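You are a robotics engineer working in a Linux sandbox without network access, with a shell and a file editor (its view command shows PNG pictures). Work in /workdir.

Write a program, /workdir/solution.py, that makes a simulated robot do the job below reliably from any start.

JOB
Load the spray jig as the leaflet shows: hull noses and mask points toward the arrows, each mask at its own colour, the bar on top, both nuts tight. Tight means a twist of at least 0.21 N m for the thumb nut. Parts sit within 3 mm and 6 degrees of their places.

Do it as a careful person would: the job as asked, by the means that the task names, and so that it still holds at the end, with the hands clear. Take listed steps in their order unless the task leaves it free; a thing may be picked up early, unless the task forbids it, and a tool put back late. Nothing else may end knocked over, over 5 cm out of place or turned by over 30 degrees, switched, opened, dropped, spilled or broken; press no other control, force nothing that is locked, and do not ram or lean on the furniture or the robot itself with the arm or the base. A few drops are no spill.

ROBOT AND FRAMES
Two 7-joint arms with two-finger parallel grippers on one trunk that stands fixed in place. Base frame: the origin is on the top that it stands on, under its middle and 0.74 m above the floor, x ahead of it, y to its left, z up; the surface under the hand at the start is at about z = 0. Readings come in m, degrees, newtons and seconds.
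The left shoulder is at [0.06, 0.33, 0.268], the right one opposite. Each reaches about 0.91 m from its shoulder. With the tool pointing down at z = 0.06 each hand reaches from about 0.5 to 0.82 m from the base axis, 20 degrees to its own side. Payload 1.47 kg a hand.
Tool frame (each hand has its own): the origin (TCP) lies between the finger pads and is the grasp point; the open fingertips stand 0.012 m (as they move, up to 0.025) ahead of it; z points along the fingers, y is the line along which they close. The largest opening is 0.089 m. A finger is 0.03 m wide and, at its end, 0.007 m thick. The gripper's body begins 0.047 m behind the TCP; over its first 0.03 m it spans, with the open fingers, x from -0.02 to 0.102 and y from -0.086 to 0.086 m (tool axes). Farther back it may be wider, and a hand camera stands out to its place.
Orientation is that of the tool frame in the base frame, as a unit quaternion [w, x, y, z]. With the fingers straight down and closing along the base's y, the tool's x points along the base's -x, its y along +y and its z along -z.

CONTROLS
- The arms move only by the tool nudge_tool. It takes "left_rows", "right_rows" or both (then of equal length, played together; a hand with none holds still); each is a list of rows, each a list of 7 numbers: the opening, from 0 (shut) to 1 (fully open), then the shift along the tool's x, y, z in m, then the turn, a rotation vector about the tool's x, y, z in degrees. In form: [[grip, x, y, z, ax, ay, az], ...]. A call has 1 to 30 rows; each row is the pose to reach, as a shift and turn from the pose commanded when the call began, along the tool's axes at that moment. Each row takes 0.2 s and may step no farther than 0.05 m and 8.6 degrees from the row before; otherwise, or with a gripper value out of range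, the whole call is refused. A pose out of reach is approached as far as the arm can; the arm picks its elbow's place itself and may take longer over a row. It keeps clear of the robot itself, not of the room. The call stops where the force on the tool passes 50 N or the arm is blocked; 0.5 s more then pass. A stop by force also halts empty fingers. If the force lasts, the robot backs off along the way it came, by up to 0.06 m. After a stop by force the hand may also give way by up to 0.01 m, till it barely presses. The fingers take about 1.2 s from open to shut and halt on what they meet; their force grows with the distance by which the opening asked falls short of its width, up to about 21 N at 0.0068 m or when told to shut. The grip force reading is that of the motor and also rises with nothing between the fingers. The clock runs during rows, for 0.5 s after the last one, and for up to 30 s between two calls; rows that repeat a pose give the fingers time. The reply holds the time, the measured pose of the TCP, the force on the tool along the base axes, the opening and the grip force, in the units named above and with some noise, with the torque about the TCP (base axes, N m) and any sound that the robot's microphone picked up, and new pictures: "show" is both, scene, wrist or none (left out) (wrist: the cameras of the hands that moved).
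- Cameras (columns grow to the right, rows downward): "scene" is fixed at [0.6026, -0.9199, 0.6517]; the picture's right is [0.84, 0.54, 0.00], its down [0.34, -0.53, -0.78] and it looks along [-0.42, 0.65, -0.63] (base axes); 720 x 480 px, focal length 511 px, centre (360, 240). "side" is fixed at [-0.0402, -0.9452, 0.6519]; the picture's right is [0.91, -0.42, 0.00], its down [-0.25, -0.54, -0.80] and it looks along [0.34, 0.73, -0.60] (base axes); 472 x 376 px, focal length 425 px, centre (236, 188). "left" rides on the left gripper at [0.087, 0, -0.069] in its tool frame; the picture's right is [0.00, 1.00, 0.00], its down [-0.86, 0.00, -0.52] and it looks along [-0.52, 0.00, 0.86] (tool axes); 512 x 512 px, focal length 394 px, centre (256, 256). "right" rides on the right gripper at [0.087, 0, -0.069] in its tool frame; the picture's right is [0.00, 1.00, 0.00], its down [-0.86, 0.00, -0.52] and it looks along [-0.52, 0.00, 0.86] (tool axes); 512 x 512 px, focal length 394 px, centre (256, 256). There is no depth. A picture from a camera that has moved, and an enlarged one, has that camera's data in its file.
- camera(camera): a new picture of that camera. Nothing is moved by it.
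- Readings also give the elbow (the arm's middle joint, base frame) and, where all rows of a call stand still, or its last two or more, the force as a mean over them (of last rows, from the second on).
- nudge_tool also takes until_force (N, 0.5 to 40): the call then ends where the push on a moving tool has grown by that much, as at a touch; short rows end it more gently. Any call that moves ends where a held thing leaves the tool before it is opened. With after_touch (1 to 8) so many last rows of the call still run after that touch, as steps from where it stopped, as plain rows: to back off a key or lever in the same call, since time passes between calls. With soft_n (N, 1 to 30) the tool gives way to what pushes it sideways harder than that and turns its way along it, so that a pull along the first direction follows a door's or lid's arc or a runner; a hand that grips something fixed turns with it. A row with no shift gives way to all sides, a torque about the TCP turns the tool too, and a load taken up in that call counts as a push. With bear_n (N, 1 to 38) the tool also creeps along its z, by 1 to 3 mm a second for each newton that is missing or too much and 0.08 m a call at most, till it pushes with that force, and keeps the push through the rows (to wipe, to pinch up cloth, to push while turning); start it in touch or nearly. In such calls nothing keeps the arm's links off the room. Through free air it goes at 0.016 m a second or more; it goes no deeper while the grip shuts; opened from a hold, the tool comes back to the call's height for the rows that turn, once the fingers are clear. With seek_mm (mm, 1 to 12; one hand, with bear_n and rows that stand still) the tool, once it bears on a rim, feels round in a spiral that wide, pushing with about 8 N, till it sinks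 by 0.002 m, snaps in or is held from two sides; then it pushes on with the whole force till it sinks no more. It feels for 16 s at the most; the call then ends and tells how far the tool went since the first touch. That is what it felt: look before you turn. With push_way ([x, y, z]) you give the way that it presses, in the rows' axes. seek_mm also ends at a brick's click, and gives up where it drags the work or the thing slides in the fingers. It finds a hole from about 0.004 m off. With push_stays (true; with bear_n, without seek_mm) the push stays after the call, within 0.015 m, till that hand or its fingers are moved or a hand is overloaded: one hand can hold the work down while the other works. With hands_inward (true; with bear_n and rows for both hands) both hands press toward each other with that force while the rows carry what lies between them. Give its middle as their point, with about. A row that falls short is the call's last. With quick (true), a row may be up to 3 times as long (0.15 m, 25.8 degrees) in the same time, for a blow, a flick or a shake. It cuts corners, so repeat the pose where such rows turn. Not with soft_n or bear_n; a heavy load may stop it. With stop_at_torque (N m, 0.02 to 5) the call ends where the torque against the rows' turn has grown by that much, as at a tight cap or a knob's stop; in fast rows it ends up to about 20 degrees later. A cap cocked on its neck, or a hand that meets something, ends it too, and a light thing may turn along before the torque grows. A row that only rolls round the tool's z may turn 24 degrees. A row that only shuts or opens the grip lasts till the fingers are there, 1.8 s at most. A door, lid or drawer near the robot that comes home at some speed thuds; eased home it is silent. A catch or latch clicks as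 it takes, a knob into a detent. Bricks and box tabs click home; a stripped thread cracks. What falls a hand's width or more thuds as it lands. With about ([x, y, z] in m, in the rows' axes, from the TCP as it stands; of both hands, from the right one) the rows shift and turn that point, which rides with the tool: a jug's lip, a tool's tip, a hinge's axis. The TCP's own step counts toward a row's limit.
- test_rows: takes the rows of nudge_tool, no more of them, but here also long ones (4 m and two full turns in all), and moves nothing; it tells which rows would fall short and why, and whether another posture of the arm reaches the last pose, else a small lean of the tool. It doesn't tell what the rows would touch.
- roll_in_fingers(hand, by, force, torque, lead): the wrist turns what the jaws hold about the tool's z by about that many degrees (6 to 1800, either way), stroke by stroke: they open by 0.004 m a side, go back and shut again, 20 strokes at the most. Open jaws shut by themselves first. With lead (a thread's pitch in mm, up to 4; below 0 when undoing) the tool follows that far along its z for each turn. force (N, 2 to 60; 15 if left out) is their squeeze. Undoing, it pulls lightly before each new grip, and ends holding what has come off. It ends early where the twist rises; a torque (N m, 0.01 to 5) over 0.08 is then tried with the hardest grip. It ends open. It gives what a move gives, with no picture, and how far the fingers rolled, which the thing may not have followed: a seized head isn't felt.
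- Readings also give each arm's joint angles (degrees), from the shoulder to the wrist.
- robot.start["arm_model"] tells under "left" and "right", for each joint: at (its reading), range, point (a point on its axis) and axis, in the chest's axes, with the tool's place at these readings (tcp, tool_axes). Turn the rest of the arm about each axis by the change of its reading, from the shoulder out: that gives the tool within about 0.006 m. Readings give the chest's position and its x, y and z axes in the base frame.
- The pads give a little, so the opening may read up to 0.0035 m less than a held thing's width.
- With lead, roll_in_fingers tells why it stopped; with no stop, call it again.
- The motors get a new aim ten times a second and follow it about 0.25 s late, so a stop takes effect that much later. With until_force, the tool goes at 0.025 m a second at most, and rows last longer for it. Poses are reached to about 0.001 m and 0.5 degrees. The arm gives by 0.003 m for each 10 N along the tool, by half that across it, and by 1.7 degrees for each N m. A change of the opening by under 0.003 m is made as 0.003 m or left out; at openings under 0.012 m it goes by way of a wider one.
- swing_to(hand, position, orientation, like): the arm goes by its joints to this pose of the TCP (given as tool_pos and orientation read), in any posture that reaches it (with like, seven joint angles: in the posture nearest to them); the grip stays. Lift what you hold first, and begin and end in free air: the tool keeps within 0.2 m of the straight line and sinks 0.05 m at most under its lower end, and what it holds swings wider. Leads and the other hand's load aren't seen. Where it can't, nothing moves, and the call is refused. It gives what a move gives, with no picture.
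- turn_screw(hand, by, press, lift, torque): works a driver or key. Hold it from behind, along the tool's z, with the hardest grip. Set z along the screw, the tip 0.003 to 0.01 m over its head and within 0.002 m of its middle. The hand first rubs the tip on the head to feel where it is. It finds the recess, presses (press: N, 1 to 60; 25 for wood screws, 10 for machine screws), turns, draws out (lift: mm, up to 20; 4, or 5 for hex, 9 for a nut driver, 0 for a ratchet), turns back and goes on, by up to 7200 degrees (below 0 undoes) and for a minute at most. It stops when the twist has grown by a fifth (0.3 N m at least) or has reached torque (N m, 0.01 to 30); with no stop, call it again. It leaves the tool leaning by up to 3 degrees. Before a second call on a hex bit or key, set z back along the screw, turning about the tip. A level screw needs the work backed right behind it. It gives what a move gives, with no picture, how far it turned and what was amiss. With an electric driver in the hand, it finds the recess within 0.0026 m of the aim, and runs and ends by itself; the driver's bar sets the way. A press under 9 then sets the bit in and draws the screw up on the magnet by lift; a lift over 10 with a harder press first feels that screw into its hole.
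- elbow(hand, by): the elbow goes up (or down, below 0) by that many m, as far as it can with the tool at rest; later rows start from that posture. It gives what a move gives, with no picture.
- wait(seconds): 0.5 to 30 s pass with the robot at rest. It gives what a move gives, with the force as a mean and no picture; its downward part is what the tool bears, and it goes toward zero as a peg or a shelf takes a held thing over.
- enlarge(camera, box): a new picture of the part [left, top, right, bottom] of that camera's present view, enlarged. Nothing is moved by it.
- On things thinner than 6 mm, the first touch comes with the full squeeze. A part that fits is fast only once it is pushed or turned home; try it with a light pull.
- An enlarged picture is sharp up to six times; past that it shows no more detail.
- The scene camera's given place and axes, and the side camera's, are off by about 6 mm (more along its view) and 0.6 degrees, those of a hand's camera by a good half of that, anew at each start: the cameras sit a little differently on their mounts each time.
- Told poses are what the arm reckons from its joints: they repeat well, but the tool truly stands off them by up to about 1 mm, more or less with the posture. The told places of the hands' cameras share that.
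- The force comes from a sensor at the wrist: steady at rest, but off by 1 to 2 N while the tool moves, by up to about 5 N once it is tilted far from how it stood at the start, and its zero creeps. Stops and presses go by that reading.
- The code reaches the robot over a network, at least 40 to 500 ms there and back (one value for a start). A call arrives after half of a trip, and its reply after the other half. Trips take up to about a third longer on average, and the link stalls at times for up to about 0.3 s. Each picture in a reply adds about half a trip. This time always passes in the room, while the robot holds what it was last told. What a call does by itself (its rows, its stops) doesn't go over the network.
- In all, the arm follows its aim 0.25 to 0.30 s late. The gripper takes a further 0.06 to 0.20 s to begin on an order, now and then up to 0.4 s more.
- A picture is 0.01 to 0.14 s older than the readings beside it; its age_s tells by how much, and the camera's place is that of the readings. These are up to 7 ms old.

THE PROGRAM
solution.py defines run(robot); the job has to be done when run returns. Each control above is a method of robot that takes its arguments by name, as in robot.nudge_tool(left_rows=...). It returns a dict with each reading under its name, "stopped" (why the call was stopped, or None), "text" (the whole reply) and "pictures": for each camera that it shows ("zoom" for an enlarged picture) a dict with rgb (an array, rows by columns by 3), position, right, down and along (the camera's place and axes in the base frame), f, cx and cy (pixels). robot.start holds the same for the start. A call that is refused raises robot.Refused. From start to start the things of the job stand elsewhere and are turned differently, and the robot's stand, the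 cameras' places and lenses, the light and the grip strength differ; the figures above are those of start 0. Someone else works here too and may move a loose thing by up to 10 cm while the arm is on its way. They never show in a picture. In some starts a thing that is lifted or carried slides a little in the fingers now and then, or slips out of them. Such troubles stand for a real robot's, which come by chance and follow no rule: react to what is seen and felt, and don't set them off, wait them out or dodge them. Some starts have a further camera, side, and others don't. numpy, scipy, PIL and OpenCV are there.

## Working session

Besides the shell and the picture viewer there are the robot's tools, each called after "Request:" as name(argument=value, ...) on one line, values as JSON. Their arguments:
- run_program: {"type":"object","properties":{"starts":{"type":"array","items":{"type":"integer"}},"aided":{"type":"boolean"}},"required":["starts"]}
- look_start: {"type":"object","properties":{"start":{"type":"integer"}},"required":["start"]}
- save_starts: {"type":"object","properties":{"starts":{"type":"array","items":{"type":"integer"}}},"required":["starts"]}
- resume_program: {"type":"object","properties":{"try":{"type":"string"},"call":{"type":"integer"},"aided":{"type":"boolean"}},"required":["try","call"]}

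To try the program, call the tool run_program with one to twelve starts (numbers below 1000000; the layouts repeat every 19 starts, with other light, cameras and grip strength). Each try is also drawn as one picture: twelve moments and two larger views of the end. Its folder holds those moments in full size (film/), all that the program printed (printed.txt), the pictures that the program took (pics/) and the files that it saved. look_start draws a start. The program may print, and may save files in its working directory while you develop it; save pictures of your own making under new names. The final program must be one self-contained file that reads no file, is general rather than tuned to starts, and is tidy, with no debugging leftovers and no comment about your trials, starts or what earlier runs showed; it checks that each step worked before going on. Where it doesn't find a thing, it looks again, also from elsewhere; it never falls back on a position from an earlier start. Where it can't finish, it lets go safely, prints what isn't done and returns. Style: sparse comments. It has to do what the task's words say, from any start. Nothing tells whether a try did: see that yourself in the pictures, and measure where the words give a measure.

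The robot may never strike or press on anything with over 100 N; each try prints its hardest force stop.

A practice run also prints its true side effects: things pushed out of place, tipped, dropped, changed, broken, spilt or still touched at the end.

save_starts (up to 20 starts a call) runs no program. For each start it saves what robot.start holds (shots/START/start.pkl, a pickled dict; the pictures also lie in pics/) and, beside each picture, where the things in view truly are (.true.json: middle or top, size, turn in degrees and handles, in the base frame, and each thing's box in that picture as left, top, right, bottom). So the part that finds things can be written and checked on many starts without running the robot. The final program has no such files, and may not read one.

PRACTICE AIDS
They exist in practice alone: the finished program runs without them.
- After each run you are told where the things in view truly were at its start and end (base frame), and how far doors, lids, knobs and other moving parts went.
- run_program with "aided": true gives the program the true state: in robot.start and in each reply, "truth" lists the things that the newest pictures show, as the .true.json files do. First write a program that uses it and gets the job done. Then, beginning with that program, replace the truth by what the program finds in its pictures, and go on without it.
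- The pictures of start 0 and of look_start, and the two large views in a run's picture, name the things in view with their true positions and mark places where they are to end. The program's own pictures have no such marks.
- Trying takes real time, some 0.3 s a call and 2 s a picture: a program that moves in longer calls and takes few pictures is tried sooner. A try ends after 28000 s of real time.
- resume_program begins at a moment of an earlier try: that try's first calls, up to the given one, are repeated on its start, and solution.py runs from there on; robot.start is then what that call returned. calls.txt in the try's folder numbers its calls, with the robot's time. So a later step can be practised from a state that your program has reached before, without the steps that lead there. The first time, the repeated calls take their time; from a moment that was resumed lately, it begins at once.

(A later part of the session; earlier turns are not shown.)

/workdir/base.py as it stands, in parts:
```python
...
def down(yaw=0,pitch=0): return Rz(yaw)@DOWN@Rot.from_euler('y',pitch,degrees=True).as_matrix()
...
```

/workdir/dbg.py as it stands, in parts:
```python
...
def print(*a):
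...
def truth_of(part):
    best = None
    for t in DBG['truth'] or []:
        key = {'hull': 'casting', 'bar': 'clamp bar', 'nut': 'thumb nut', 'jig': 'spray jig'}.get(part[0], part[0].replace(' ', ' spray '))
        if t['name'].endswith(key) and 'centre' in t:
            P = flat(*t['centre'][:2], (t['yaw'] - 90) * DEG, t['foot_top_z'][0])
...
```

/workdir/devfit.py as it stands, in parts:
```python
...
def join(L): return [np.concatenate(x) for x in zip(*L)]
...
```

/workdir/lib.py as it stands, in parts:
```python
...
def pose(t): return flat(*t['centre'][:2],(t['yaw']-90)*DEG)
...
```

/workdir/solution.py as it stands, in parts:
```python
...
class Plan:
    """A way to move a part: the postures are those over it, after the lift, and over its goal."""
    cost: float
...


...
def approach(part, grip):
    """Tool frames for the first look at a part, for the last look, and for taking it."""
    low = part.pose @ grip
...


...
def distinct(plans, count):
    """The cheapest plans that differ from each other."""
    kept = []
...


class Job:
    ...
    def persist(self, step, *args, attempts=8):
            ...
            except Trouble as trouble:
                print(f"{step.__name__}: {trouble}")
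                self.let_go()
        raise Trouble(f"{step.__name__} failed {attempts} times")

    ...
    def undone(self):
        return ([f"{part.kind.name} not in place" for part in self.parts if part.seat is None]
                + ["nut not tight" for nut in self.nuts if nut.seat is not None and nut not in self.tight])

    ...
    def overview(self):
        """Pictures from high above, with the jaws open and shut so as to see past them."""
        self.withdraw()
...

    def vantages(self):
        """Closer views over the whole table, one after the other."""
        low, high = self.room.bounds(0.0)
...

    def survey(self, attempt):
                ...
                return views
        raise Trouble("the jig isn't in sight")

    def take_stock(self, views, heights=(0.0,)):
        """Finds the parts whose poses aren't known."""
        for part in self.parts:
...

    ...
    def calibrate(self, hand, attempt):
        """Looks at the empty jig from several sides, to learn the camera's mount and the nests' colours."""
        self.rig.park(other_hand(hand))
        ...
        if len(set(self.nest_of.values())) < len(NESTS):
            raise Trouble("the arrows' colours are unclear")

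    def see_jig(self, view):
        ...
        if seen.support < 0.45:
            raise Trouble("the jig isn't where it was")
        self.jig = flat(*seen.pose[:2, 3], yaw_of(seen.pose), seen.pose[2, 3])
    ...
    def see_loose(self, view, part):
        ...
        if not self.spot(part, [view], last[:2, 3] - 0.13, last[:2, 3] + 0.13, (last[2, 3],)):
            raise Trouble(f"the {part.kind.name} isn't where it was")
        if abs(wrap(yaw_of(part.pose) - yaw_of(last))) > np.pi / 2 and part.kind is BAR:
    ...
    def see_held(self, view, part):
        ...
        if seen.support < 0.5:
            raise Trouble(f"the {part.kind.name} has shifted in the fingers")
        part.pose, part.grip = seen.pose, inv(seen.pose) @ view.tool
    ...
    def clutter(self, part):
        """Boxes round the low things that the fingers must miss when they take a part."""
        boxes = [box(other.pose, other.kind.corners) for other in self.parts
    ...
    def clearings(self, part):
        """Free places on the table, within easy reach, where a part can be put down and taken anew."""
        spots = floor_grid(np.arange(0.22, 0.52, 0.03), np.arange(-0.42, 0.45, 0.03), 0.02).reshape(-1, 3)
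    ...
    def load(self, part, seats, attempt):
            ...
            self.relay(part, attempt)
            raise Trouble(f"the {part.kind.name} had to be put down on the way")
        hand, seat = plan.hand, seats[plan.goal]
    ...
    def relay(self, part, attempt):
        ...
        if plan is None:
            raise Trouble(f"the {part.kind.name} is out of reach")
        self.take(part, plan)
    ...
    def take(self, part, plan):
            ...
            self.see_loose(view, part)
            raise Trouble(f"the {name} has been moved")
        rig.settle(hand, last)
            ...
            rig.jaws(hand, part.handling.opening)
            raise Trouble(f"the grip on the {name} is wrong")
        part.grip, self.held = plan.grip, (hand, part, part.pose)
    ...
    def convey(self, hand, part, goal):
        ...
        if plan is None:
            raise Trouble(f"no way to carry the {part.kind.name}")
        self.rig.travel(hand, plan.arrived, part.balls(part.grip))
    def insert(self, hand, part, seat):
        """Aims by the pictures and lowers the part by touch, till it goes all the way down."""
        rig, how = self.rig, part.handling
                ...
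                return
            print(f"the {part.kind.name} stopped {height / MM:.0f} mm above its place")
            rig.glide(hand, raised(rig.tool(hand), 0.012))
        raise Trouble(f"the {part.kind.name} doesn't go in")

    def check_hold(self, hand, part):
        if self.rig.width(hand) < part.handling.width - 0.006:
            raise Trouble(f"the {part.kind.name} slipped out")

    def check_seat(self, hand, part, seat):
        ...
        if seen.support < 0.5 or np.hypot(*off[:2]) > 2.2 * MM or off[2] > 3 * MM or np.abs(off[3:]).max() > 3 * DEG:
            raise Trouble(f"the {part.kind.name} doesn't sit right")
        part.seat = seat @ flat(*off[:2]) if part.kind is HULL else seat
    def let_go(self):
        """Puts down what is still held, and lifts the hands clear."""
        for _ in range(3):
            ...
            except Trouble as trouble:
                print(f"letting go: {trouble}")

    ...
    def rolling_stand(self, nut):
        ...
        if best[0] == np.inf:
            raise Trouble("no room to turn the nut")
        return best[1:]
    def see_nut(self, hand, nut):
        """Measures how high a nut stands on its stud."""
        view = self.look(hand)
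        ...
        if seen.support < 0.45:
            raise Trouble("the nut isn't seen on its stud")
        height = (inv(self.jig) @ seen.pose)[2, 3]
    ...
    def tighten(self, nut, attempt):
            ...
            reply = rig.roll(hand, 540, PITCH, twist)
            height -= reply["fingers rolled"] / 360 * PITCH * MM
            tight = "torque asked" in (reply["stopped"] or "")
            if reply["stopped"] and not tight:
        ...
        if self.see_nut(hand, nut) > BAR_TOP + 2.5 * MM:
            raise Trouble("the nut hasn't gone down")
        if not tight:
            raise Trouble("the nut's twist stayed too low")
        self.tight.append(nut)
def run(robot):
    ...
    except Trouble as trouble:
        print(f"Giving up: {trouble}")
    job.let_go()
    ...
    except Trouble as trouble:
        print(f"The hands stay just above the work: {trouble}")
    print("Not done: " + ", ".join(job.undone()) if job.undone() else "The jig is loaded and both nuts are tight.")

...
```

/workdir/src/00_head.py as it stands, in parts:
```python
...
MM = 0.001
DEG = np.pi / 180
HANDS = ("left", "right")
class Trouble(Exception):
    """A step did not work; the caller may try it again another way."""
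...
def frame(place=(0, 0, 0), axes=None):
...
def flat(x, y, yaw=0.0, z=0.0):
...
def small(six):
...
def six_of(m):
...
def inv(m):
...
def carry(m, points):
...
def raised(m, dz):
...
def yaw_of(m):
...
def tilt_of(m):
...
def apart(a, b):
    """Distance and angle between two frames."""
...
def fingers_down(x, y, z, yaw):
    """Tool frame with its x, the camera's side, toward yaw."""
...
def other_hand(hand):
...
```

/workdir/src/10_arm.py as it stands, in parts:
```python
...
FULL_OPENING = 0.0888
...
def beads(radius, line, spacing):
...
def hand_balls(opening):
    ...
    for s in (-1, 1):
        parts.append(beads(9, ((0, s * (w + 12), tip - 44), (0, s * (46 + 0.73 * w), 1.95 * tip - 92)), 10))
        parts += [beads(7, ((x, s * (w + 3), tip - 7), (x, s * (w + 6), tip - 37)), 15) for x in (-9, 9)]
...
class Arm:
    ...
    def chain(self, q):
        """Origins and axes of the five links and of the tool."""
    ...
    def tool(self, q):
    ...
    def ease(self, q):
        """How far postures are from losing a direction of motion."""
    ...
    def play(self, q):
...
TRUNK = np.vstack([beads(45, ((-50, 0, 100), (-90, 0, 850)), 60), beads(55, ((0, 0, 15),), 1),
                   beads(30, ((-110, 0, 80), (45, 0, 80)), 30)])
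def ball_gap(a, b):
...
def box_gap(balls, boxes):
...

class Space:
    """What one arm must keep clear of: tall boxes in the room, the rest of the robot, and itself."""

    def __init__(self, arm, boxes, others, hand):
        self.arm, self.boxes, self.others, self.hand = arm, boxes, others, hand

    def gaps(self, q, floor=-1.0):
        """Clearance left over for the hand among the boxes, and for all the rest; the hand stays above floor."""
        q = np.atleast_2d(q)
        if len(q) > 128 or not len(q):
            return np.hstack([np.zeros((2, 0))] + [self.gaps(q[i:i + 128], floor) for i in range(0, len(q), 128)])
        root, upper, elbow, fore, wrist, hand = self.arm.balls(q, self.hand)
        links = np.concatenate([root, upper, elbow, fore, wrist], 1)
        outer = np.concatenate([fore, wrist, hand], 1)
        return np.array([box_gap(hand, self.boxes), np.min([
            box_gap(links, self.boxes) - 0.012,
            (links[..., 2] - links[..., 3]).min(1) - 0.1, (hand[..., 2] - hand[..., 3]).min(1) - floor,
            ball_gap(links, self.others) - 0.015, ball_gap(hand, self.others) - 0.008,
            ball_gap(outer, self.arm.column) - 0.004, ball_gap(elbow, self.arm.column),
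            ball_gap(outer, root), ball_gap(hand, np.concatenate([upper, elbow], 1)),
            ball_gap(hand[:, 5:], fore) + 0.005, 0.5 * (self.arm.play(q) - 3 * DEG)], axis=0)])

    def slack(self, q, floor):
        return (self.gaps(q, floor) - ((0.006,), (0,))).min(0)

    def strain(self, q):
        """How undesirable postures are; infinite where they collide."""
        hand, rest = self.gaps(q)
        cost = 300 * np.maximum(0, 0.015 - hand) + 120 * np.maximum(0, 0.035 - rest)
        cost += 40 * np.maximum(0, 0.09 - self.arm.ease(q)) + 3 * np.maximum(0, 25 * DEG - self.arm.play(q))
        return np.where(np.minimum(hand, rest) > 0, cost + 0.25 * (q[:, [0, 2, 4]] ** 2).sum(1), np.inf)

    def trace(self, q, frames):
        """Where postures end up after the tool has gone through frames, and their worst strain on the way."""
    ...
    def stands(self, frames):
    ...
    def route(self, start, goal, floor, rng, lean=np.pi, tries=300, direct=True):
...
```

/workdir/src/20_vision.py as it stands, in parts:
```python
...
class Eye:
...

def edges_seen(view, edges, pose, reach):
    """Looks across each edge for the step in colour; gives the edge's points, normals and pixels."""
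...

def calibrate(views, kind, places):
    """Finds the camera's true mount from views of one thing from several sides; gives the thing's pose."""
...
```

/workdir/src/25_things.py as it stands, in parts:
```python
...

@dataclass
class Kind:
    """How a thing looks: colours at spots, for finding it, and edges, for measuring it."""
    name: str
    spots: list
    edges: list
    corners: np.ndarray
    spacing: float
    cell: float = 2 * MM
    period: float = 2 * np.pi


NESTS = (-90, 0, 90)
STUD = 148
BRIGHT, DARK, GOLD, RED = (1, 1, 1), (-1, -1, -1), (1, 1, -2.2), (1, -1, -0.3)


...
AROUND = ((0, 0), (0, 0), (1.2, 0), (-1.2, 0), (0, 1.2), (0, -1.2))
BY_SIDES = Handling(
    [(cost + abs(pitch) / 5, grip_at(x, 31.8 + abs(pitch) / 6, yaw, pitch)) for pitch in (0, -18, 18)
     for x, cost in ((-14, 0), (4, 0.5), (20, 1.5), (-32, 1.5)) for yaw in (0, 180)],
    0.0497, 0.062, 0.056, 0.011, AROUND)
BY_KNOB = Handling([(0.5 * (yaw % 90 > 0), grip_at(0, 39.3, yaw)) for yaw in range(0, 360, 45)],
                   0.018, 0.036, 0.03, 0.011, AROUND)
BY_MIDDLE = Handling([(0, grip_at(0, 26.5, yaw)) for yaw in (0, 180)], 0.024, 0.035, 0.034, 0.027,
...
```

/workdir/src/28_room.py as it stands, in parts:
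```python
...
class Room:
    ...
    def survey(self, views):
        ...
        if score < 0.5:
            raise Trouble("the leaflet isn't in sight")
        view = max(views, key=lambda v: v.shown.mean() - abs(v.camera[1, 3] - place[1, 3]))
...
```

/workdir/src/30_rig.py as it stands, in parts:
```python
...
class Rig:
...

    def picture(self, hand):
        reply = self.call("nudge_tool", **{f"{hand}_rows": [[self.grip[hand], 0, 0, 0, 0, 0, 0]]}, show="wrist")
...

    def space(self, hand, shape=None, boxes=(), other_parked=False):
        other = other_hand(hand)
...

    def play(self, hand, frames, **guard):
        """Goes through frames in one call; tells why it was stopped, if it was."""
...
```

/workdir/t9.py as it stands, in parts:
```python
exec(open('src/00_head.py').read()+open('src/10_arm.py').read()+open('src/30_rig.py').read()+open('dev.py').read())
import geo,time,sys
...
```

View /tmp/m.png

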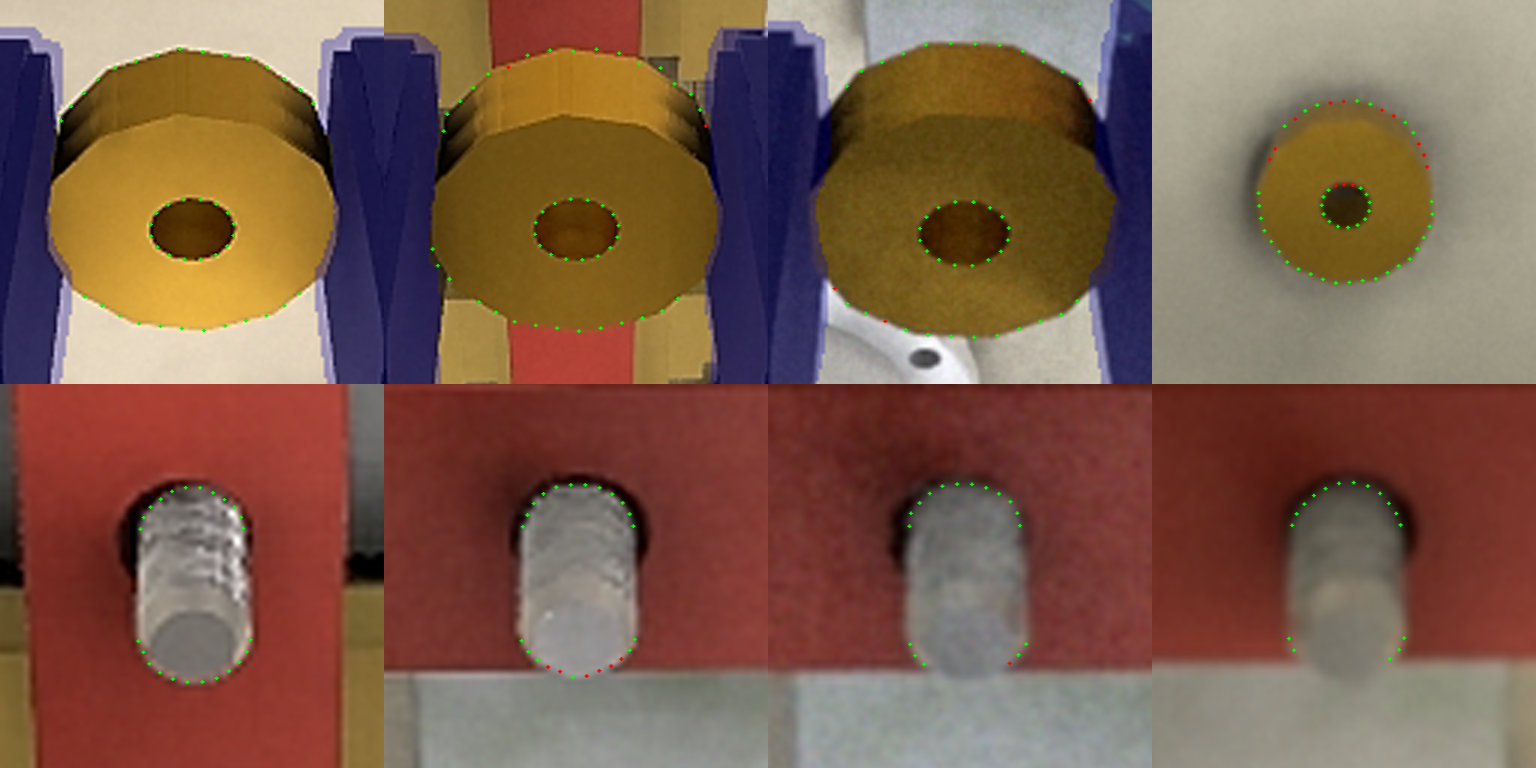

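```bash
cd /workdir && export OMP_NUM_THREADS=1 && cp -r src src_v1 && python3 - <<'EOF'
s=open('src/10_arm.py').read()
old=s[s.index("    def gaps(self, q, floor=-1.0):"):s.index("    def trace(self, q, frames):")]
new='''    def gaps(self, q, floor=-1.0):
        """Spare clearance of the hand in the room, of the arm, and beyond what the robot keeps from itself."""
        q = np.atleast_2d(q)
        if len(q) > 128 or not len(q):
            return np.hstack([np.zeros((3, 0))] + [self.gaps(q[i:i + 128], floor) for i in range(0, len(q), 128)])
        root, upper, elbow, fore, wrist, hand = self.arm.balls(q, self.hand)
        links = np.concatenate([root, upper, elbow, fore, wrist], 1)
        outer = np.concatenate([fore, wrist, hand], 1)
        arm = [box_gap(links, self.boxes) - 0.012, 0.5 * (self.arm.play(q) - 3 * DEG),
               (links[..., 2] - links[..., 3]).min(1) - 0.1, (hand[..., 2] - hand[..., 3]).min(1) - floor,
               ball_gap(elbow, self.arm.column), ball_gap(outer, root),
               ball_gap(hand, np.concatenate([upper, elbow], 1)), ball_gap(hand[:, 5:], fore) + 0.005]
        body = [ball_gap(links, self.others) - 0.012, ball_gap(hand, self.others) - 0.012,
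                ball_gap(outer, self.columns) - 0.028]
        return np.array([box_gap(hand, self.boxes), np.min(arm, axis=0), np.min(body, axis=0)])

    def slack(self, q, floor):
        return (self.gaps(q, floor) - ((0.006,), (0,), (0,))).min(0)

    def strain(self, q):
        """How undesirable postures are; infinite where they collide."""
        hand, arm, body = self.gaps(q)
        cost = crowding(hand) + 120 * np.maximum(0, 0.035 - arm) + 1.5 * crowding(body + 0.012) + crowding(body, -1)
        cost += 40 * np.maximum(0, 0.09 - self.arm.ease(q)) + 3 * np.maximum(0, 25 * DEG - self.arm.play(q))
        return np.where(arm > 0, cost + 0.25 * (q[:, [0, 2, 4]] ** 2).sum(1), np.inf)

'''
s=s.replace(old,new)
s=s.replace('''class Space:''','''def crowding(gap, least=0.0):
    """The cost of passing something closely."""
    return np.where(gap > least, 200 * np.maximum(0, 0.012 - gap), np.inf)


class Space:''')
s=s.replace('''    def __init__(self, arm, boxes, others, hand):
        self.arm, self.boxes, self.others, self.hand = arm, boxes, others, hand
''','''    def __init__(self, arm, boxes, others, columns, hand):
        self.arm, self.boxes, self.others, self.columns, self.hand = arm, boxes, others, columns, hand
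''')
s=s.replace("parts.append(beads(9, ((0, s * (w + 12), tip - 44), (0, s * (46 + 0.73 * w), 1.95 * tip - 92)), 10))","parts.append(beads(8, ((0, s * (w + 14), tip - 44), (0, s * (47 + 0.73 * w), 1.95 * tip - 92)), 10))")
open('src/10_arm.py','w').write(s)

s=open('src/30_rig.py').read()
old=s[s.index("    def space(self, hand"):s.index("    def play(self, hand")]
new='''    def space(self, hand, shape=None, other_parked=False):
        other = other_hand(hand)
        balls = self.arms[other].balls(PARK if other_parked else self.joints(other), hand_balls(FULL_OPENING))
        return Space(self.arms[hand], self.room.tall(), np.vstack([TRUNK, np.concatenate(balls, 1)[0]]),
                     np.vstack([arm.column for arm in self.arms.values()]),
                     hand_balls(self.width(hand)) if shape is None else shape)

'''
s=s.replace(old,new)
open('src/30_rig.py','w').write(s)

s=open('src/20_vision.py').read()
old=s[s.index("def calibrate(views"):]
new='''def best_fit(view, edges, guesses, freedom, reach=0.004):
    """The best fit from several guesses; a later one has to be clearly better."""
    best = None
    for guess in guesses:
        seen = fit(view, edges, guess, freedom, reach)
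        if best is None or seen.support > best.support + 0.04:
            best = seen
        if best.support > 0.88:
            break
    return best


def calibrate(views, kind, places):
    """Finds the camera's true mount from views of one thing from several sides; gives the thing's pose."""
    eye, x = views[0].eye, np.r_[np.zeros(6), places[0][:2, 3], yaw_of(places[0])]
    for reach, needed in ((0.008, 1), (0.006, 2), (0.003, 3)):
        fits = [best_fit(view, kind.edges, [toward(view, place, dz) for dz in (0, 0.008, -0.008)],
                         leeway(4, 4, 1, 2), reach) for view, place in zip(views, places)]
        seen = [(view.told, inv(view.camera) @ f.pose,
                 np.linalg.cholesky(np.linalg.inv(f.spread + np.diag(leeway(0.4, 0.4, 0.15, 0.15) ** 2))).T)
                for view, f in zip(views, fits) if f.support > 0.6]
        if len(seen) < needed:
            raise Trouble(f"the {kind.name} wasn't seen well enough")

        def misses(x):
            return np.concatenate([weight @ six_of(inv(told @ small(x[:6]) @ local) @ flat(*x[6:]))
                                   for told, local, weight in seen] + [x[:6] / leeway(4, 4, 0.4, 0.4)])

        x = least_squares(misses, x, loss="soft_l1", f_scale=2, x_scale=MM).x
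        eye.error, places = small(x[:6]), [flat(*x[6:])] * len(views)
    return places[0]
'''
s=s.replace(old,new)
s=s.replace('''def best_fit(''','''def toward(view, pose, dz):
    """The pose that looks much the same in the view but lies higher by dz."""
    ray = view.camera[:3, 3] - pose[:3, 3]
    return frame(ray * dz / ray[2]) @ pose


def best_fit(''')
old=s[s.index("@dataclass\nclass Fit"):s.index("def edges_seen")]
s=s.replace(old,'''@dataclass
class Fit:
    """A measured pose, the share of its edges that were seen there, and its covariance in its own axes."""
    pose: np.ndarray
    support: float
    spread: np.ndarray


''')
open('src/20_vision.py','w').write(s)

s=open('src/25_things.py').read()
old=s[s.index("BY_SIDES = Handling("):s.index("BY_KNOB =")]
s=s.replace(old,'''BY_SIDES = Handling(
    [(cost + abs(pitch) / 5, grip_at(x, z + abs(pitch) / 6, yaw, pitch)) for pitch in (0, -18, 18)
     for x, z, cost in ((-14, 31.8, 0), (0, 31.8, 1), (14, 33.5, 2.5), (-30, 33.5, 3), (-14, 38, 8))
     for yaw in (0, 180)],
    0.0497, 0.062, 0.056, 0.011, AROUND)
''')
s=s.replace('''

@dataclass
class Handling:''','''STUDS = [grid((-4, 4), (y - 4, y + 4), 0, 82) for y in (-STUD, STUD)]
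FIXTURES = [grid((-73, 83), (-164, 164), 0, 14), *STUDS,
            *(grid((-10, 10), (y - 10, y + 10), 0, 56) for y in (-STUD, STUD)),
            *(grid((x - 3, x + 3), (y - 22, y + 22), 0, 24) for x in (-60, 52) for y in NESTS),
            *(grid((x - 5, x + 5), (y - 30, y + 30), 0, 21) for x in (-36, 25) for y in NESTS)]


@dataclass
class Handling:''',1)
open('src/25_things.py','w').write(s)
EOF
cat > src/40_job.py <<'EOF'

# ---------------------------------------------------------------- the job

HOVER, NEAR = 0.105, 0.04
HULL_FLOOR, MASK_FLOOR, BAR_FLOOR, BAR_TOP, NUT_REST = 0.014, 0.0275, 0.0565, 0.0685, 0.076
PITCH = 1.25
TWISTS = (0.3, 0.3, 0.27, 0.25, 0.235)
PINCH = frame((0, 0, 0.018))


@dataclass
class Plan:
    """A way to move a part: the postures are those over it, after the lift, and over its goal."""
    cost: float
    hand: str
    grip: np.ndarray
    goal: int
    over: np.ndarray
    lifted: np.ndarray
    arrived: np.ndarray


def hover_over(goal, part):
    return raised(goal, max(HOVER - goal[2, 3], part.handling.depth + 0.035))


def descent(goal, part, grip):
    return between(hover_over(goal, part) @ grip, goal @ grip, 0.035, first=True)


def approach(part, grip):
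    """Tool frames for the first look at a part, for the last look, and for taking it."""
    low, last = part.pose @ grip, part.pose @ frame((0, 0, NEAR)) @ grip
    aside = frame(part.handling.peek * low[:3, 0] * (1, 1, 0))
    return aside @ raised(last, HOVER - NEAR), last, low


def squeeze(opening, frames, boxes):
    """The cost of taking the hand through frames among low things."""
    shape = hand_balls(opening)
    return float(crowding(box_gap(np.stack([np.c_[carry(f, shape[:, :3]), shape[:, 3]] for f in frames]), boxes).min()))


def looking_down(x, y, z, yaws):
    return [fingers_down(x, y, z, yaw) @ inv(MOUNT) for yaw in yaws]


def distinct(plans, count):
    """The cheapest plans that differ from each other."""
    kept = []
    for plan in sorted(plans, key=lambda p: p.cost):
        unlike = (np.abs(np.r_[plan.lifted - k.lifted, plan.arrived - k.arrived]).max() > 25 * DEG for k in kept)
        if len(kept) < count and plan.cost < np.inf and all(unlike):
            kept.append(plan)
    return kept


class Job:
    def __init__(self, robot):
        self.room = Room()
        self.rig = Rig(robot, self.room)
        self.eyes = {hand: Eye() for hand in HANDS}
        self.hulls = [Part(HULL, BY_SIDES) for _ in NESTS]
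        self.masks = {colour: Part(kind, BY_KNOB) for colour, kind in MASKS.items()}
        self.bar = Part(BAR, BY_MIDDLE)
        self.nuts = [Part(NUT, BY_RIM) for _ in range(2)]
        self.parts = [self.bar, *self.masks.values(), *self.hulls, *self.nuts]
        self.jig, self.jig_lost = None, False
        self.nest_of = {}
        self.tried, self.tight = [], []
        self.held = None

    def do(self):
        views = self.persist(self.survey)
        for hand in HANDS:
            self.persist(self.calibrate, hand)
        self.room.survey(views)
        self.take_stock(views)
        for parts in (self.hulls, list(self.masks.values()), [self.bar]):
            for _ in parts:
                self.persist(self.load, parts)
        for _ in self.nuts:
            self.persist(self.tighten, self.persist(self.load, self.nuts))

    def persist(self, step, *args, attempts=12):
        for attempt in range(attempts):
            try:
                return step(*args, attempt=attempt)
            except Trouble as trouble:
                print(f"{step.__name__}: {trouble}")
                self.let_go()
        raise Trouble(f"{step.__name__} failed {attempts} times")

    def seats(self, part):
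        """Where in the jig a part may go."""
        def at(parts, y):
            return [p.seat for p in parts if p.seat is not None and abs(p.seat[1, 3] - y * MM) < 0.02]

        if part.kind is HULL:
            return [flat(0, y * MM, 0, HULL_FLOOR) for y in NESTS if not at(self.hulls, y)]
        if part.kind is BAR:
            return [flat(0, 0, yaw * DEG, BAR_FLOOR) for yaw in (-90, 90)]
        if part.kind is NUT:
            return [flat(0, y * MM, yaw * DEG, NUT_REST) for y in (-STUD, STUD) if not at(self.nuts, y)
                    for yaw in (0, 90, 180, 270)]
        hull, = at(self.hulls, self.nest_of[part.kind.name])
        return [flat(0.6 * hull[0, 3], hull[1, 3], 0, MASK_FLOOR)]

    def undone(self):
        return ([f"{part.kind.name} not in place" for part in self.parts if part.seat is None]
                + ["nut not tight" for nut in self.nuts if nut.seat is not None and nut not in self.tight])

    # ------------------------------------------------------------ looking

    def look(self, hand):
        picture = self.rig.picture(hand)
        return View(self.eyes[hand], picture, self.rig.tool(hand)[:3, 3], self.rig.width(hand))

    def withdraw(self):
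        for hand in sorted(HANDS, key=lambda hand: -abs(self.rig.tool(hand)[1, 3])):
            self.rig.park(hand)

    def overview(self):
        """Pictures from high above, with the jaws open and shut so as to see past them."""
        self.withdraw()
        views = []
        for hand in HANDS:
            for opening in (FULL_OPENING, 0.0):
                self.rig.jaws(hand, opening)
                views.append(self.look(hand))
        return views

    def vantages(self):
        """Closer views over the whole table, one after the other."""
        low, high = self.room.bounds(0.0)
        for y in np.linspace(high[1] - 0.12, low[1] + 0.12, 5):
            hand = HANDS[bool(y < 0)]
            self.rig.park(other_hand(hand))
            for x in (0.18, high[0] - 0.14):
                try:
                    self.rig.jaws(hand, FULL_OPENING)
                    self.rig.reach(hand, looking_down(x, y, 0.5, np.arange(0, 360, 30) * DEG))
                except Trouble:
                    continue
                yield [self.look(hand)]

    def survey(self, attempt):
        views = self.overview()
        self.room.survey(views)
        self.find_jig(views, 0.65)
        return views

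    def find_jig(self, overview, needed, turns=None):
        for views in chain([overview], self.vantages()):
            views = [view.without(self.room.screen()) for view in views]
            score, place = search(views, JIG, *self.room.bounds(), turns=turns)[0]
            if score > needed:
                self.jig_lost = False
                return self.set_jig(place)
        raise Trouble("the jig isn't in sight")

    def set_jig(self, place):
        self.jig = flat(*place[:2, 3], yaw_of(place), place[2, 3])
        for part in self.parts:
            if part.seat is not None:
                part.pose = self.jig @ part.seat

    def take_stock(self, views, heights=(0.0,)):
        """Finds the parts whose poses aren't known."""
        views = [view.without(self.room.screen()) for view in views]
        for part in self.parts:
            if part.pose is None:
                part.pose = next(iter(self.spot(part, views, *self.room.bounds(), heights)), None)

    def outlines(self, kinds, but=None):
        return [p.outline() for p in self.parts if p is not but and p.pose is not None and p.kind in kinds]

    def spot(self, part, views, low, high, heights):
        """Likely poses of a part, the best first; other parts that could pass for it are left out."""
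        views = [view.without(self.outlines([HULL] if part.kind is HULL else [*MASKS.values(), part.kind], part))
                 for view in views]
        found = sorted((one for z in heights for one in search(views, part.kind, low, high, z, 2)), key=lambda f: -f[0])
        return [pose for score, pose in found
                if score > (0.86 if part.kind is NUT else 0.62) and self.room.open_at(pose[:3, 3])]

    def find(self, parts):
        """Looks for the parts over the whole table, then from elsewhere."""
        for part in self.parts:
            if part.seat is None:
                part.pose = None
        overview = self.overview()
        if self.jig_lost:
            self.find_jig(overview, 0.45, yaw_of(self.jig) + np.array([-0.7, 0.7]))
        for views in chain([overview], self.vantages()):
            self.take_stock(views)
            self.take_stock(views, (0.02, 0.04))
            if all(part.pose is not None for part in parts):
                return

    def calibrate(self, hand, attempt):
        """Looks at the empty jig from several sides, to learn the camera's mount and the nests' colours."""
        if attempt:
            self.find_jig(self.overview(), 0.65)
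        self.rig.park(other_hand(hand))
        self.rig.jaws(hand, FULL_OPENING)
        views, places = [], []
        first = yaw_of(self.rig.tool(hand)) + attempt * 25 * DEG
        for turn, z in ((-100, 0.2), (-20, 0.14), (20, 0.21), (100, 0.16), (180, 0.19)):
            yaws = first + (turn + np.array([0, -20, 20])) * DEG
            try:
                self.rig.reach(hand, [fingers_down(*self.jig[:2, 3], z, yaw) @ flat(-0.01, 0) for yaw in yaws])
            except Trouble:
                continue
            views.append(self.look(hand))
            middle, yaw = self.jig[:2, 3], yaw_of(self.jig)
            places.append(search(views[-1:], JIG, middle - 0.022, middle + 0.022, turns=(yaw - 0.08, yaw + 0.08))[0][1])
        if len(views) < 3:
            raise Trouble(f"the {hand} hand can't get over the jig")
        self.set_jig(calibrate(views, JIG, places))
        arrows = np.stack([carry(self.jig, grid((62, 66, 70, 74), (y - 4, y, y + 4), 14.2)) for y in NESTS])
        for colour, mask in MASKS.items():
            match = np.multiply(*mosaic(views, [view.likeness(colour, 1.5) for view in views], arrows))
            self.nest_of[mask.name] = NESTS[match.mean(1).argmax()]
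        if len(set(self.nest_of.values())) < len(NESTS):
            raise Trouble("the arrows' colours are unclear")

    def see_jig(self, view):
        """Measures the jig, by the bar once that is on it."""
        if self.bar.seat is None:
            view, edges = view.without(self.outlines([HULL, BAR, NUT, *MASKS.values()])), JIG.edges
        else:
            view, edges = view.without(self.outlines([NUT])), placed(self.bar.seat, BAR.edges)
        seen = fit(view, edges, self.jig, leeway(1.2, 0.5, 0.1, 0.5), 0.0025)
        if seen.support < 0.6:
            loose = fit(view, edges, self.jig, leeway(5, 0.5, 0.1, 3), 0.008)
            seen = loose if loose.support > seen.support + 0.08 else seen
        if seen.support < 0.38:
            self.jig_lost = True
            raise Trouble("the jig isn't where it was")
        self.set_jig(seen.pose)

    def see_stud(self, view, seat):
        guess = self.jig @ flat(*seat[:2, 3])
        seen = fit(view, STUD_TIP, guess, leeway(1.2, 0.2, 0.05, 0.01), 0.0025)
        if seen.support > 0.5:
            self.set_jig(frame((seen.pose - guess)[:3, 3]) @ self.jig)

    def see_loose(self, view, part):
        """Finds a part near where it was last seen and measures it: lying flat, or else leaning on something."""
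        last, edges, turn = part.pose, part.kind.edges, part.kind.turns
        low, high = last[:2, 3] - 0.13, last[:2, 3] + 0.13
        guesses = [place @ flat(0, 0, yaw * DEG) for place in self.spot(part, [view], low, high, (0.0,))[:1]
                   for yaw in (0, -4, 4)]
        seen = best_fit(view, edges, guesses, leeway(3, 0.5, 0.3, 4 * turn))
        if seen.support < (0.6 if part.kind is NUT else 0.78):
            places = self.spot(part, [view], low, high, np.arange(0, 0.08, 0.013))[:3]
            guesses = [last] + [place @ small(np.r_[0, 0, 0, tilt, 0] * 10 * DEG) for place in places
                                for tilt in ((0, 0), (1, 0), (-1, 0), (0, 1), (0, -1))]
            loose = best_fit(view, edges, guesses, leeway(4, 6, 8, 5 * turn), 0.005)
            seen = loose if loose.support > seen.support + 0.1 else seen
        part.pose = seen.pose if seen.support > 0.5 else None
        if part.pose is None:
            raise Trouble(f"the {part.kind.name} isn't where it was")
        if part.kind is NUT:
            part.pose = part.pose @ flat(0, 0, yaw_of(inv(part.pose) @ last))
        elif part.kind is BAR and abs(yaw_of(inv(part.pose) @ last)) > np.pi / 2:
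            part.pose = part.pose @ flat(0, 0, np.pi)

    def see_held(self, view, part):
        """Measures how a part sits in the fingers; it can sag and swivel between them."""
        pinch = part.grip @ PINCH
        edges, guess = placed(inv(pinch), part.kind.edges), view.tool @ PINCH
        swivel = {BY_KNOB: 3, BY_RIM: 0.01}.get(part.handling, 0.6)
        freedom = np.r_[0.6 * MM, 0.6 * MM, 2 * MM, np.array([0.6, 2, swivel]) * DEG]
        guesses = [guess @ small((0, 0, sag * MM, 0, tilt * DEG, 0)) for sag in (0, 3, 6, -3) for tilt in (0, -4, 4)]
        seen = best_fit(view, edges, guesses, freedom, 0.003)
        if seen.support < 0.65:
            loose = best_fit(view, edges, guesses, freedom * (8, 2, 3, 3, 5, 3), 0.007)
            seen = loose if loose.support > seen.support + 0.1 else seen
        if seen.support < 0.5:
            raise Trouble(f"the {part.kind.name} has shifted in the fingers")
        part.pose = seen.pose @ inv(pinch)
        part.grip = inv(part.pose) @ view.tool

    # ------------------------------------------------------------ planning

    def clutter(self, part):
        """Boxes round the low things that the fingers must miss when they take a part."""
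        return [box(self.jig, corners) for corners in FIXTURES] + [
            box(other.pose, other.kind.corners) for other in self.parts if other is not part and other.pose is not None]

    def laden(self, hand, part, grip):
        return self.rig.space(hand, np.vstack([hand_balls(part.handling.width), part.balls(grip)]), True)

    def setbacks(self, part):
        """The plans that have failed on a part where it lies."""
        return [plan for place, plan in self.tried if np.linalg.norm((place - part.pose)[:3, 3]) < 0.02]

    def options(self, hand, part, grip, goals, over, lifted, cost):
        plans, studs = [], [box(self.jig, corners) for corners in STUDS]
        for n, goal in enumerate(goals):
            way = descent(goal, part, grip)
            arrived, _, strain = self.laden(hand, part, grip).stands(way)
            total = (cost[:, None] + strain + 0.8 * np.abs(lifted[:, None] - arrived) @ TRAVEL
                     + squeeze(part.handling.release, way, studs))
            for i, j in zip(*np.unravel_index(np.argsort(total, None)[:60], total.shape)):
                plans.append(Plan(total[i, j], hand, grip, n, over[i], lifted[i], arrived[j]))
        return plans

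    def feasible(self, part, plans, count, tries):
        for plan in distinct(plans, count):
            space = self.laden(plan.hand, part, plan.grip)
            if space.route(plan.lifted, plan.arrived, FLOOR, self.rig.rng, LEVEL, tries):
                return plan
        return None

    def plan(self, part, goals):
        """Chooses the hand, the grip and the goal for a part; what has failed before counts against a choice."""
        opening, plans = part.handling.opening, []
        grips = [(cost + squeeze(opening, between(*approach(part, grip)[1:], 0.01), self.clutter(part)), grip)
                 for cost, grip in part.handling.grips]
        for cost, grip in sorted(grips, key=lambda pair: pair[0]):
            if cost == np.inf:
                break
            plan = self.feasible(part, [plan for plan in plans if plan.cost < cost + 3], 10, 0)
            if plan:
                return plan
            first, last, low = approach(part, grip)
            way = between(first, last, 0.04, first=True) + [low, last, raised(last, HOVER - NEAR)]
            for hand in HANDS:
                over, lifted, strain = self.rig.space(hand, hand_balls(opening), True).stands(way)
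                strain += cost + 0.5 * self.rig.effort(hand, over)
                for failed in self.setbacks(part):
                    if failed.hand == hand:
                        strain += 1 + 2 * (failed.grip is grip) + 3 * (np.abs(over - failed.over).max(1) < 25 * DEG)
                if len(over):
                    plans += self.options(hand, part, grip, goals, over, lifted, strain)
        return self.feasible(part, plans, 25, 0) or self.feasible(part, plans, 8, 150)

    def clearings(self, part):
        """Free places on the table, within easy reach, where a part can be put down and taken anew."""
        spots = floor_grid(np.arange(0.22, 0.52, 0.03), np.arange(-0.42, 0.45, 0.03), 0.01).reshape(-1, 3)
        gap = box_gap(np.c_[spots, np.zeros(len(spots))][:, None], self.room.tall() + self.clutter(part))
        usable = (gap > part.kind.corners[:, 0].max() + 0.03) & (np.linalg.norm(spots - part.pose[:3, 3], axis=1) > 0.08)
        spots = sorted(spots[usable], key=lambda spot: np.hypot(spot[0] - 0.4, spot[1] - 0.5 * part.pose[1, 3]))
        return [flat(x, y, yaw * DEG) for x, y, _ in spots[:9:3] for yaw in (0, 90, 180, 270)]

    # ------------------------------------------------------------ handling

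    def load(self, parts, attempt):
        """Puts one more of the parts in its place."""
        parts = [part for part in parts if part.seat is None]
        if self.jig_lost or attempt % 4 == 3 or any(part.pose is None for part in parts):
            self.find(parts)
        seen = sorted((part for part in parts if part.pose is not None), key=self.urgency)
        for part in seen:
            seats = self.seats(part)
            plan = self.plan(part, [self.jig @ seat for seat in seats])
            if plan and (len(self.setbacks(part)) < 4 or not self.relay(part)):
                self.take(part, plan)
                self.convey(plan.hand, part, self.jig @ seats[plan.goal])
                self.insert(plan.hand, part, seats[plan.goal])
                self.check_seat(plan.hand, part, seats[plan.goal])
                return part
            if plan or self.relay(part):
                raise Trouble(f"the {part.kind.name} had to be put down on the way")
        raise Trouble(f"the {parts[0].kind.name} " + ("is out of reach" if seen else "isn't in sight"))

    def urgency(self, part):
        """What lies on the jig goes first, then what lies closest to an arm's foot."""
        reach = min(np.linalg.norm((part.pose[:3, 3] - arm.shoulder)[:2]) for arm in self.rig.arms.values())
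        return len(self.setbacks(part)) // 3, part.pose[2, 3] < 0.003, reach

    def relay(self, part):
        """Takes a part up, to be put down where it is easier to get at."""
        goals = self.clearings(part)
        plan = self.plan(part, goals)
        if plan:
            self.take(part, plan)
            self.held = (plan.hand, part, goals[plan.goal])
        return plan is not None

    def take(self, part, plan):
        rig, hand, name, planned = self.rig, plan.hand, part.kind.name, part.pose
        self.tried.append((planned, plan))
        rig.park(other_hand(hand))
        rig.rise(hand)
        rig.jaws(hand, part.handling.opening)
        rig.travel(hand, plan.over)
        self.see_loose(self.look(hand), part)
        distance, angle = apart(planned, part.pose)
        if distance > 0.012 or angle > 12 * DEG or abs(tilt_of(part.pose) - tilt_of(planned)) > 4 * DEG:
            self.tried.pop()
            raise Trouble(f"the {name} lies otherwise than planned for")
        _, last, low = approach(part, plan.grip)
        rig.glide(hand, raised(last, HOVER - NEAR), last)
        view = self.look(hand)
        if fit(view, part.kind.edges, part.pose, leeway(0.8, 0.5, 0.3, 0.8), 0.002).support < 0.5:
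            self.see_loose(view, part)
            raise Trouble(f"the {name} has been moved")
        rig.settle(hand, last)
        if rig.feel(hand, low, 5) > 2 * MM:
            raise Trouble(f"the fingers didn't get down to the {name}")
        rig.settle(hand, low, 0.8 * MM)
        if abs(rig.jaws(hand, 0.0) - part.handling.width) > 2.5 * MM:
            rig.jaws(hand, part.handling.opening)
            raise Trouble(f"the grip on the {name} is wrong")
        part.grip, self.held = plan.grip, (hand, part, part.pose)
        rig.glide(hand, last, raised(last, HOVER - NEAR))
        self.see_held(self.look(hand), part)

    def convey(self, hand, part, goal):
        here = self.rig.joints(hand)[None]
        plans = self.options(hand, part, part.grip, [goal], here, here, np.zeros(1))
        plan = self.feasible(part, plans, 12, 0) or self.feasible(part, plans, 6, 300)
        if plan is None:
            raise Trouble(f"no way to carry the {part.kind.name}")
        self.rig.travel(hand, plan.arrived, part.balls(part.grip))

    def insert(self, hand, part, seat):
        """Aims by the pictures and lowers the part by touch, till it goes all the way down."""
        rig, how = self.rig, part.handling
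        for x, y in how.trials:
            rig.glide(hand, hover_over(self.jig @ seat, part) @ part.grip)
            view = self.look(hand)
            self.see_held(view, part)
            self.see_jig(view)
            if part.kind is NUT:
                self.see_stud(view, seat)
            goal = self.jig @ seat @ flat(x * MM, y * MM)
            above = raised(goal, how.depth + 0.01)
            rig.glide(hand, above @ part.grip)
            self.see_held(self.look(hand), part)
            rig.settle(hand, above @ part.grip, 0.4 * MM, 0.2 * DEG)
            height = rig.feel(hand, raised(goal, -0.004) @ part.grip, 5, 0.0025) - 0.004
            if not self.holds(hand, part):
                raise Trouble(f"the {part.kind.name} slipped out")
            if height < 0.003:
                part.pose, self.held = self.jig @ seat, None
                rig.jaws(hand, how.release)
                return
            print(f"the {part.kind.name} stopped {height / MM:.0f} mm above its place")
            rig.glide(hand, raised(rig.tool(hand), 0.012))
        raise Trouble(f"the {part.kind.name} doesn't go in")

    def holds(self, hand, part):
        return abs(self.rig.width(hand) - part.handling.width) < 0.004 and self.rig.gripping(hand)

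    def check_seat(self, hand, part, seat):
        self.rig.glide(hand, raised(self.rig.tool(hand), 0.085))
        view = self.look(hand)
        self.see_jig(view)
        if part.kind is NUT:
            view = view.without(self.outlines([NUT], part))
        seen = fit(view, part.kind.edges, self.jig @ seat, leeway(1.5, 1.5, 1, 2 * part.kind.turns))
        part.pose, off = seen.pose, six_of(inv(self.jig @ seat) @ seen.pose)
        if (seen.support < 0.55 or np.hypot(*off[:2]) > 2.2 * MM or off[2] > 2.5 * MM
                or np.hypot(*off[3:5]) > 3 * DEG or abs(off[5]) > 4 * DEG):
            raise Trouble(f"the {part.kind.name} doesn't sit right")
        part.seat = seat @ flat(*off[:2]) if part.kind is HULL else seat.copy()

    def let_go(self):
        """Puts down what is still held, and lifts the hands clear."""
        for _ in range(3):
            try:
                if self.held:
                    self.put_down(*self.held)
                for hand in HANDS:
                    self.rig.rise(hand)
                return
            except Trouble as trouble:
                print(f"letting go: {trouble}")

    def put_down(self, hand, part, place):
        rig = self.rig
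        if not self.holds(hand, part):
            part.pose = self.held = None
            return
        bottom = carry(rig.tool(hand) @ inv(part.grip), part.kind.corners)[:, 2].min()
        if np.linalg.norm((rig.tool(hand) @ inv(part.grip) - place)[:2, 3]) > 0.03:
            rig.glide(hand, raised(rig.tool(hand), max(0, HOVER - bottom)))
            self.convey(hand, part, place)
        if rig.tool(hand)[2, 3] > (raised(place, 0.05) @ part.grip)[2, 3]:
            rig.glide(hand, raised(place, 0.05) @ part.grip)
        rig.feel(hand, raised(place, -0.006) @ part.grip, 4, 0.003)
        rig.jaws(hand, part.handling.opening)
        part.pose, self.held = place, None

    # ------------------------------------------------------------ the nuts

    def rolling_stand(self, nut):
        """The hand, posture and grip that leave the most room to roll a nut."""
        plans = []
        for hand in HANDS:
            space = self.rig.space(hand, hand_balls(BY_RIM.release), True)
            for yaw in np.arange(0, 360, 45):
                grip = grip_at(0, 27.1, yaw)
                low = frame(nut.pose[:3, 3]) @ grip
                turned = [low @ flat(0, 0, turn) for turn in np.r_[30:91:30, 60:-91:-30] * DEG]
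                over, _, strain = space.stands([raised(low, 0.07), raised(low, 0.03), low, *turned])
                cost = strain + 0.5 * self.rig.effort(hand, over) + 0.5 * over[:, 6] ** 2
                for failed in self.setbacks(nut):
                    cost += (failed.hand == hand) * (1 + 3 * (np.abs(over - failed.over).max(1) < 25 * DEG))
                plans += [Plan(c, hand, grip, 0, q, q, q) for c, q in zip(cost, over)]
        if not plans:
            raise Trouble("no room to turn the nut")
        return min(plans, key=lambda plan: plan.cost)

    def see_nut(self, hand, nut):
        """Measures how high a nut stands on its stud."""
        view = self.look(hand)
        self.see_jig(view)
        seen = best_fit(view, NUT.edges, [raised(nut.pose, dz) for dz in (0, -0.004, 0.004)],
                        leeway(0.7, 3, 0.3, 0.01), 0.003)
        if seen.support < 0.5:
            raise Trouble("the nut isn't seen on its stud")
        height = seen.pose[2, 3]
        nut.seat[2, 3] = np.clip(height - self.jig[2, 3], BAR_TOP, NUT_REST + 0.002)
        self.set_jig(frame((seen.pose - nut.pose)[:3, 3] * (1, 1, 0)) @ self.jig)
        return height - self.jig[2, 3]

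    def tighten(self, nut, attempt):
        rig = self.rig
        if self.jig_lost:
            self.find([])
        plan = self.rolling_stand(nut)
        hand = plan.hand
        self.tried.append((nut.pose, plan))
        rig.park(other_hand(hand))
        rig.rise(hand)
        rig.jaws(hand, BY_RIM.release)
        rig.travel(hand, plan.over)
        height = self.see_nut(hand, nut)

        def hold():
            return flat(*nut.pose[:2, 3], z=max(height, BAR_TOP)) @ plan.grip

        rig.glide(hand, raised(hold(), 0.02))
        if rig.feel(hand, hold(), 5) > 2 * MM:
            raise Trouble("the fingers didn't get down to the nut")
        twists, tight = list(TWISTS), False
        while twists and not tight:
            rig.settle(hand, hold(), 0.4 * MM)
            reply = rig.roll(hand, 540, PITCH, twists.pop(0) if height < BAR_TOP - MM else twists[0])
            height -= max(reply["fingers rolled"], 90) / 360 * PITCH * MM
            tight = "torque asked" in (reply["stopped"] or "")
            if reply["stopped"] and not tight:
                break
            rig.turn_back(hand, hold())
        rig.glide(hand, raised(rig.tool(hand), 0.07))
        nut.seat[2, 3] = max(height, BAR_TOP)
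        if self.see_nut(hand, nut) > BAR_TOP + 2 * MM:
            raise Trouble("the nut hasn't gone down")
        if not tight:
            raise Trouble("the nut's twist stayed too low")
        self.tight.append(nut)


def run(robot):
    job = Job(robot)
    try:
        job.do()
    except Trouble as trouble:
        print(f"Giving up: {trouble}")
    job.let_go()
    try:
        job.withdraw()
    except Trouble as trouble:
        print(f"The hands stay just above the work: {trouble}")
    print("Not done: " + ", ".join(job.undone()) if job.undone() else "The jig is loaded and both nuts are tight.")
EOF
python3 - <<'EOF'
s=open('/workdir/src/20_vision.py').read()
s=s.replace("""    best = None
    for guess in guesses:
        seen = fit(view, edges, guess, freedom, reach)
        if best is None or seen.support > best.support + 0.04:""","""    best = Fit(None, -1.0, None)
    for guess in guesses:
        seen = fit(view, edges, guess, freedom, reach)
        if seen.support > best.support + 0.04:""")
open('/workdir/src/20_vision.py','w').write(s)
s=open('/workdir/src/25_things.py').read()
s=s.replace("@dataclass\nclass Kind","@dataclass(eq=False)\nclass Kind").replace("@dataclass\nclass Handling","@dataclass(eq=False)\nclass Handling")
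s=s.replace("""    period: float = 2 * np.pi
""","""    period: float = 2 * np.pi

    @property
    def turns(self):
        \"\"\"Near zero for a round thing, whose turn doesn't show.\"\"\"
        return min(1.0, self.period)
""")
open('/workdir/src/25_things.py','w').write(s)
s=open('/workdir/src/30_rig.py').read()
s=s.replace("""    def picture(self, hand):""","""    def gripping(self, hand):
        return self.state[f"{hand}_grasp_force"] > 6

    def picture(self, hand):""")
open('/workdir/src/30_rig.py','w').write(s)
EOF
python3 - <<'EOF'
import pickle,glob
for r,k in (('018_start38',23),('018_start38',24),('018_start38',25),('018_start38',26),('018_start38',27),('018_start40',38),('018_start40',39),('018_start40',40),('018_start41',41),('018_start41',42),('018_start41',43)):
    d=pickle.load(open(f'/workdir/runs/{r}/v{k:03d}.pkl','rb')); s=d['state']; print(r,k,d['hand'],s['t'],s['left_width'],s['left_grasp_force'],s['right_width'],s['right_grasp_force'])
import collections
for r in sorted(glob.glob('/workdir/runs/018_*')):
    f=[]
    for p in sorted(glob.glob(r+'/v*.pkl')):
        d=pickle.load(open(p,'rb')); s=d['state']; h=d['hand']
        if .01<s[h+'_width']<.051 and s[h+'_grasp_force']>3: f.append(s[h+'_grasp_force'])
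    print(r[-2:],min(f,default=0),max(f,default=0),end=' | ')
EOF
```

```text
018_start38 23 right 142.6 0.0884 0.1 0.0497 27.3
018_start38 24 left 150.0 0.0884 0.1 0.0 19.9
018_start38 25 left 153.2 0.0 22.6 0.0 20.5
018_start38 26 right 157.2 0.0 21.8 0.0889 0.0
018_start38 27 right 160.2 0.0 21.7 0.0 22.8
018_start40 38 left 290.7 0.0887 0.1 0.0 20.4
018_start40 39 left 293.6 0.0 19.0 0.0 20.9
018_start40 40 right 296.6 0.0 19.2 0.0887 0.0
018_start41 41 left 271.9 0.0888 0.0 0.03 0.0
018_start41 42 left 274.7 0.0 23.0 0.03 0.1
018_start41 43 right 277.2 0.0 22.7 0.0884 0.2
38 26.7 28.8 | 40 24.6 26.3 | 41 27.0 28.6 | 42 27.0 28.5 | 43 27.0 28.6 | 44 26.8 28.5 | 45 26.8 28.4 | 46 26.6 28.4 | 47 0 0 | 48 22.2 23.4 | 
```

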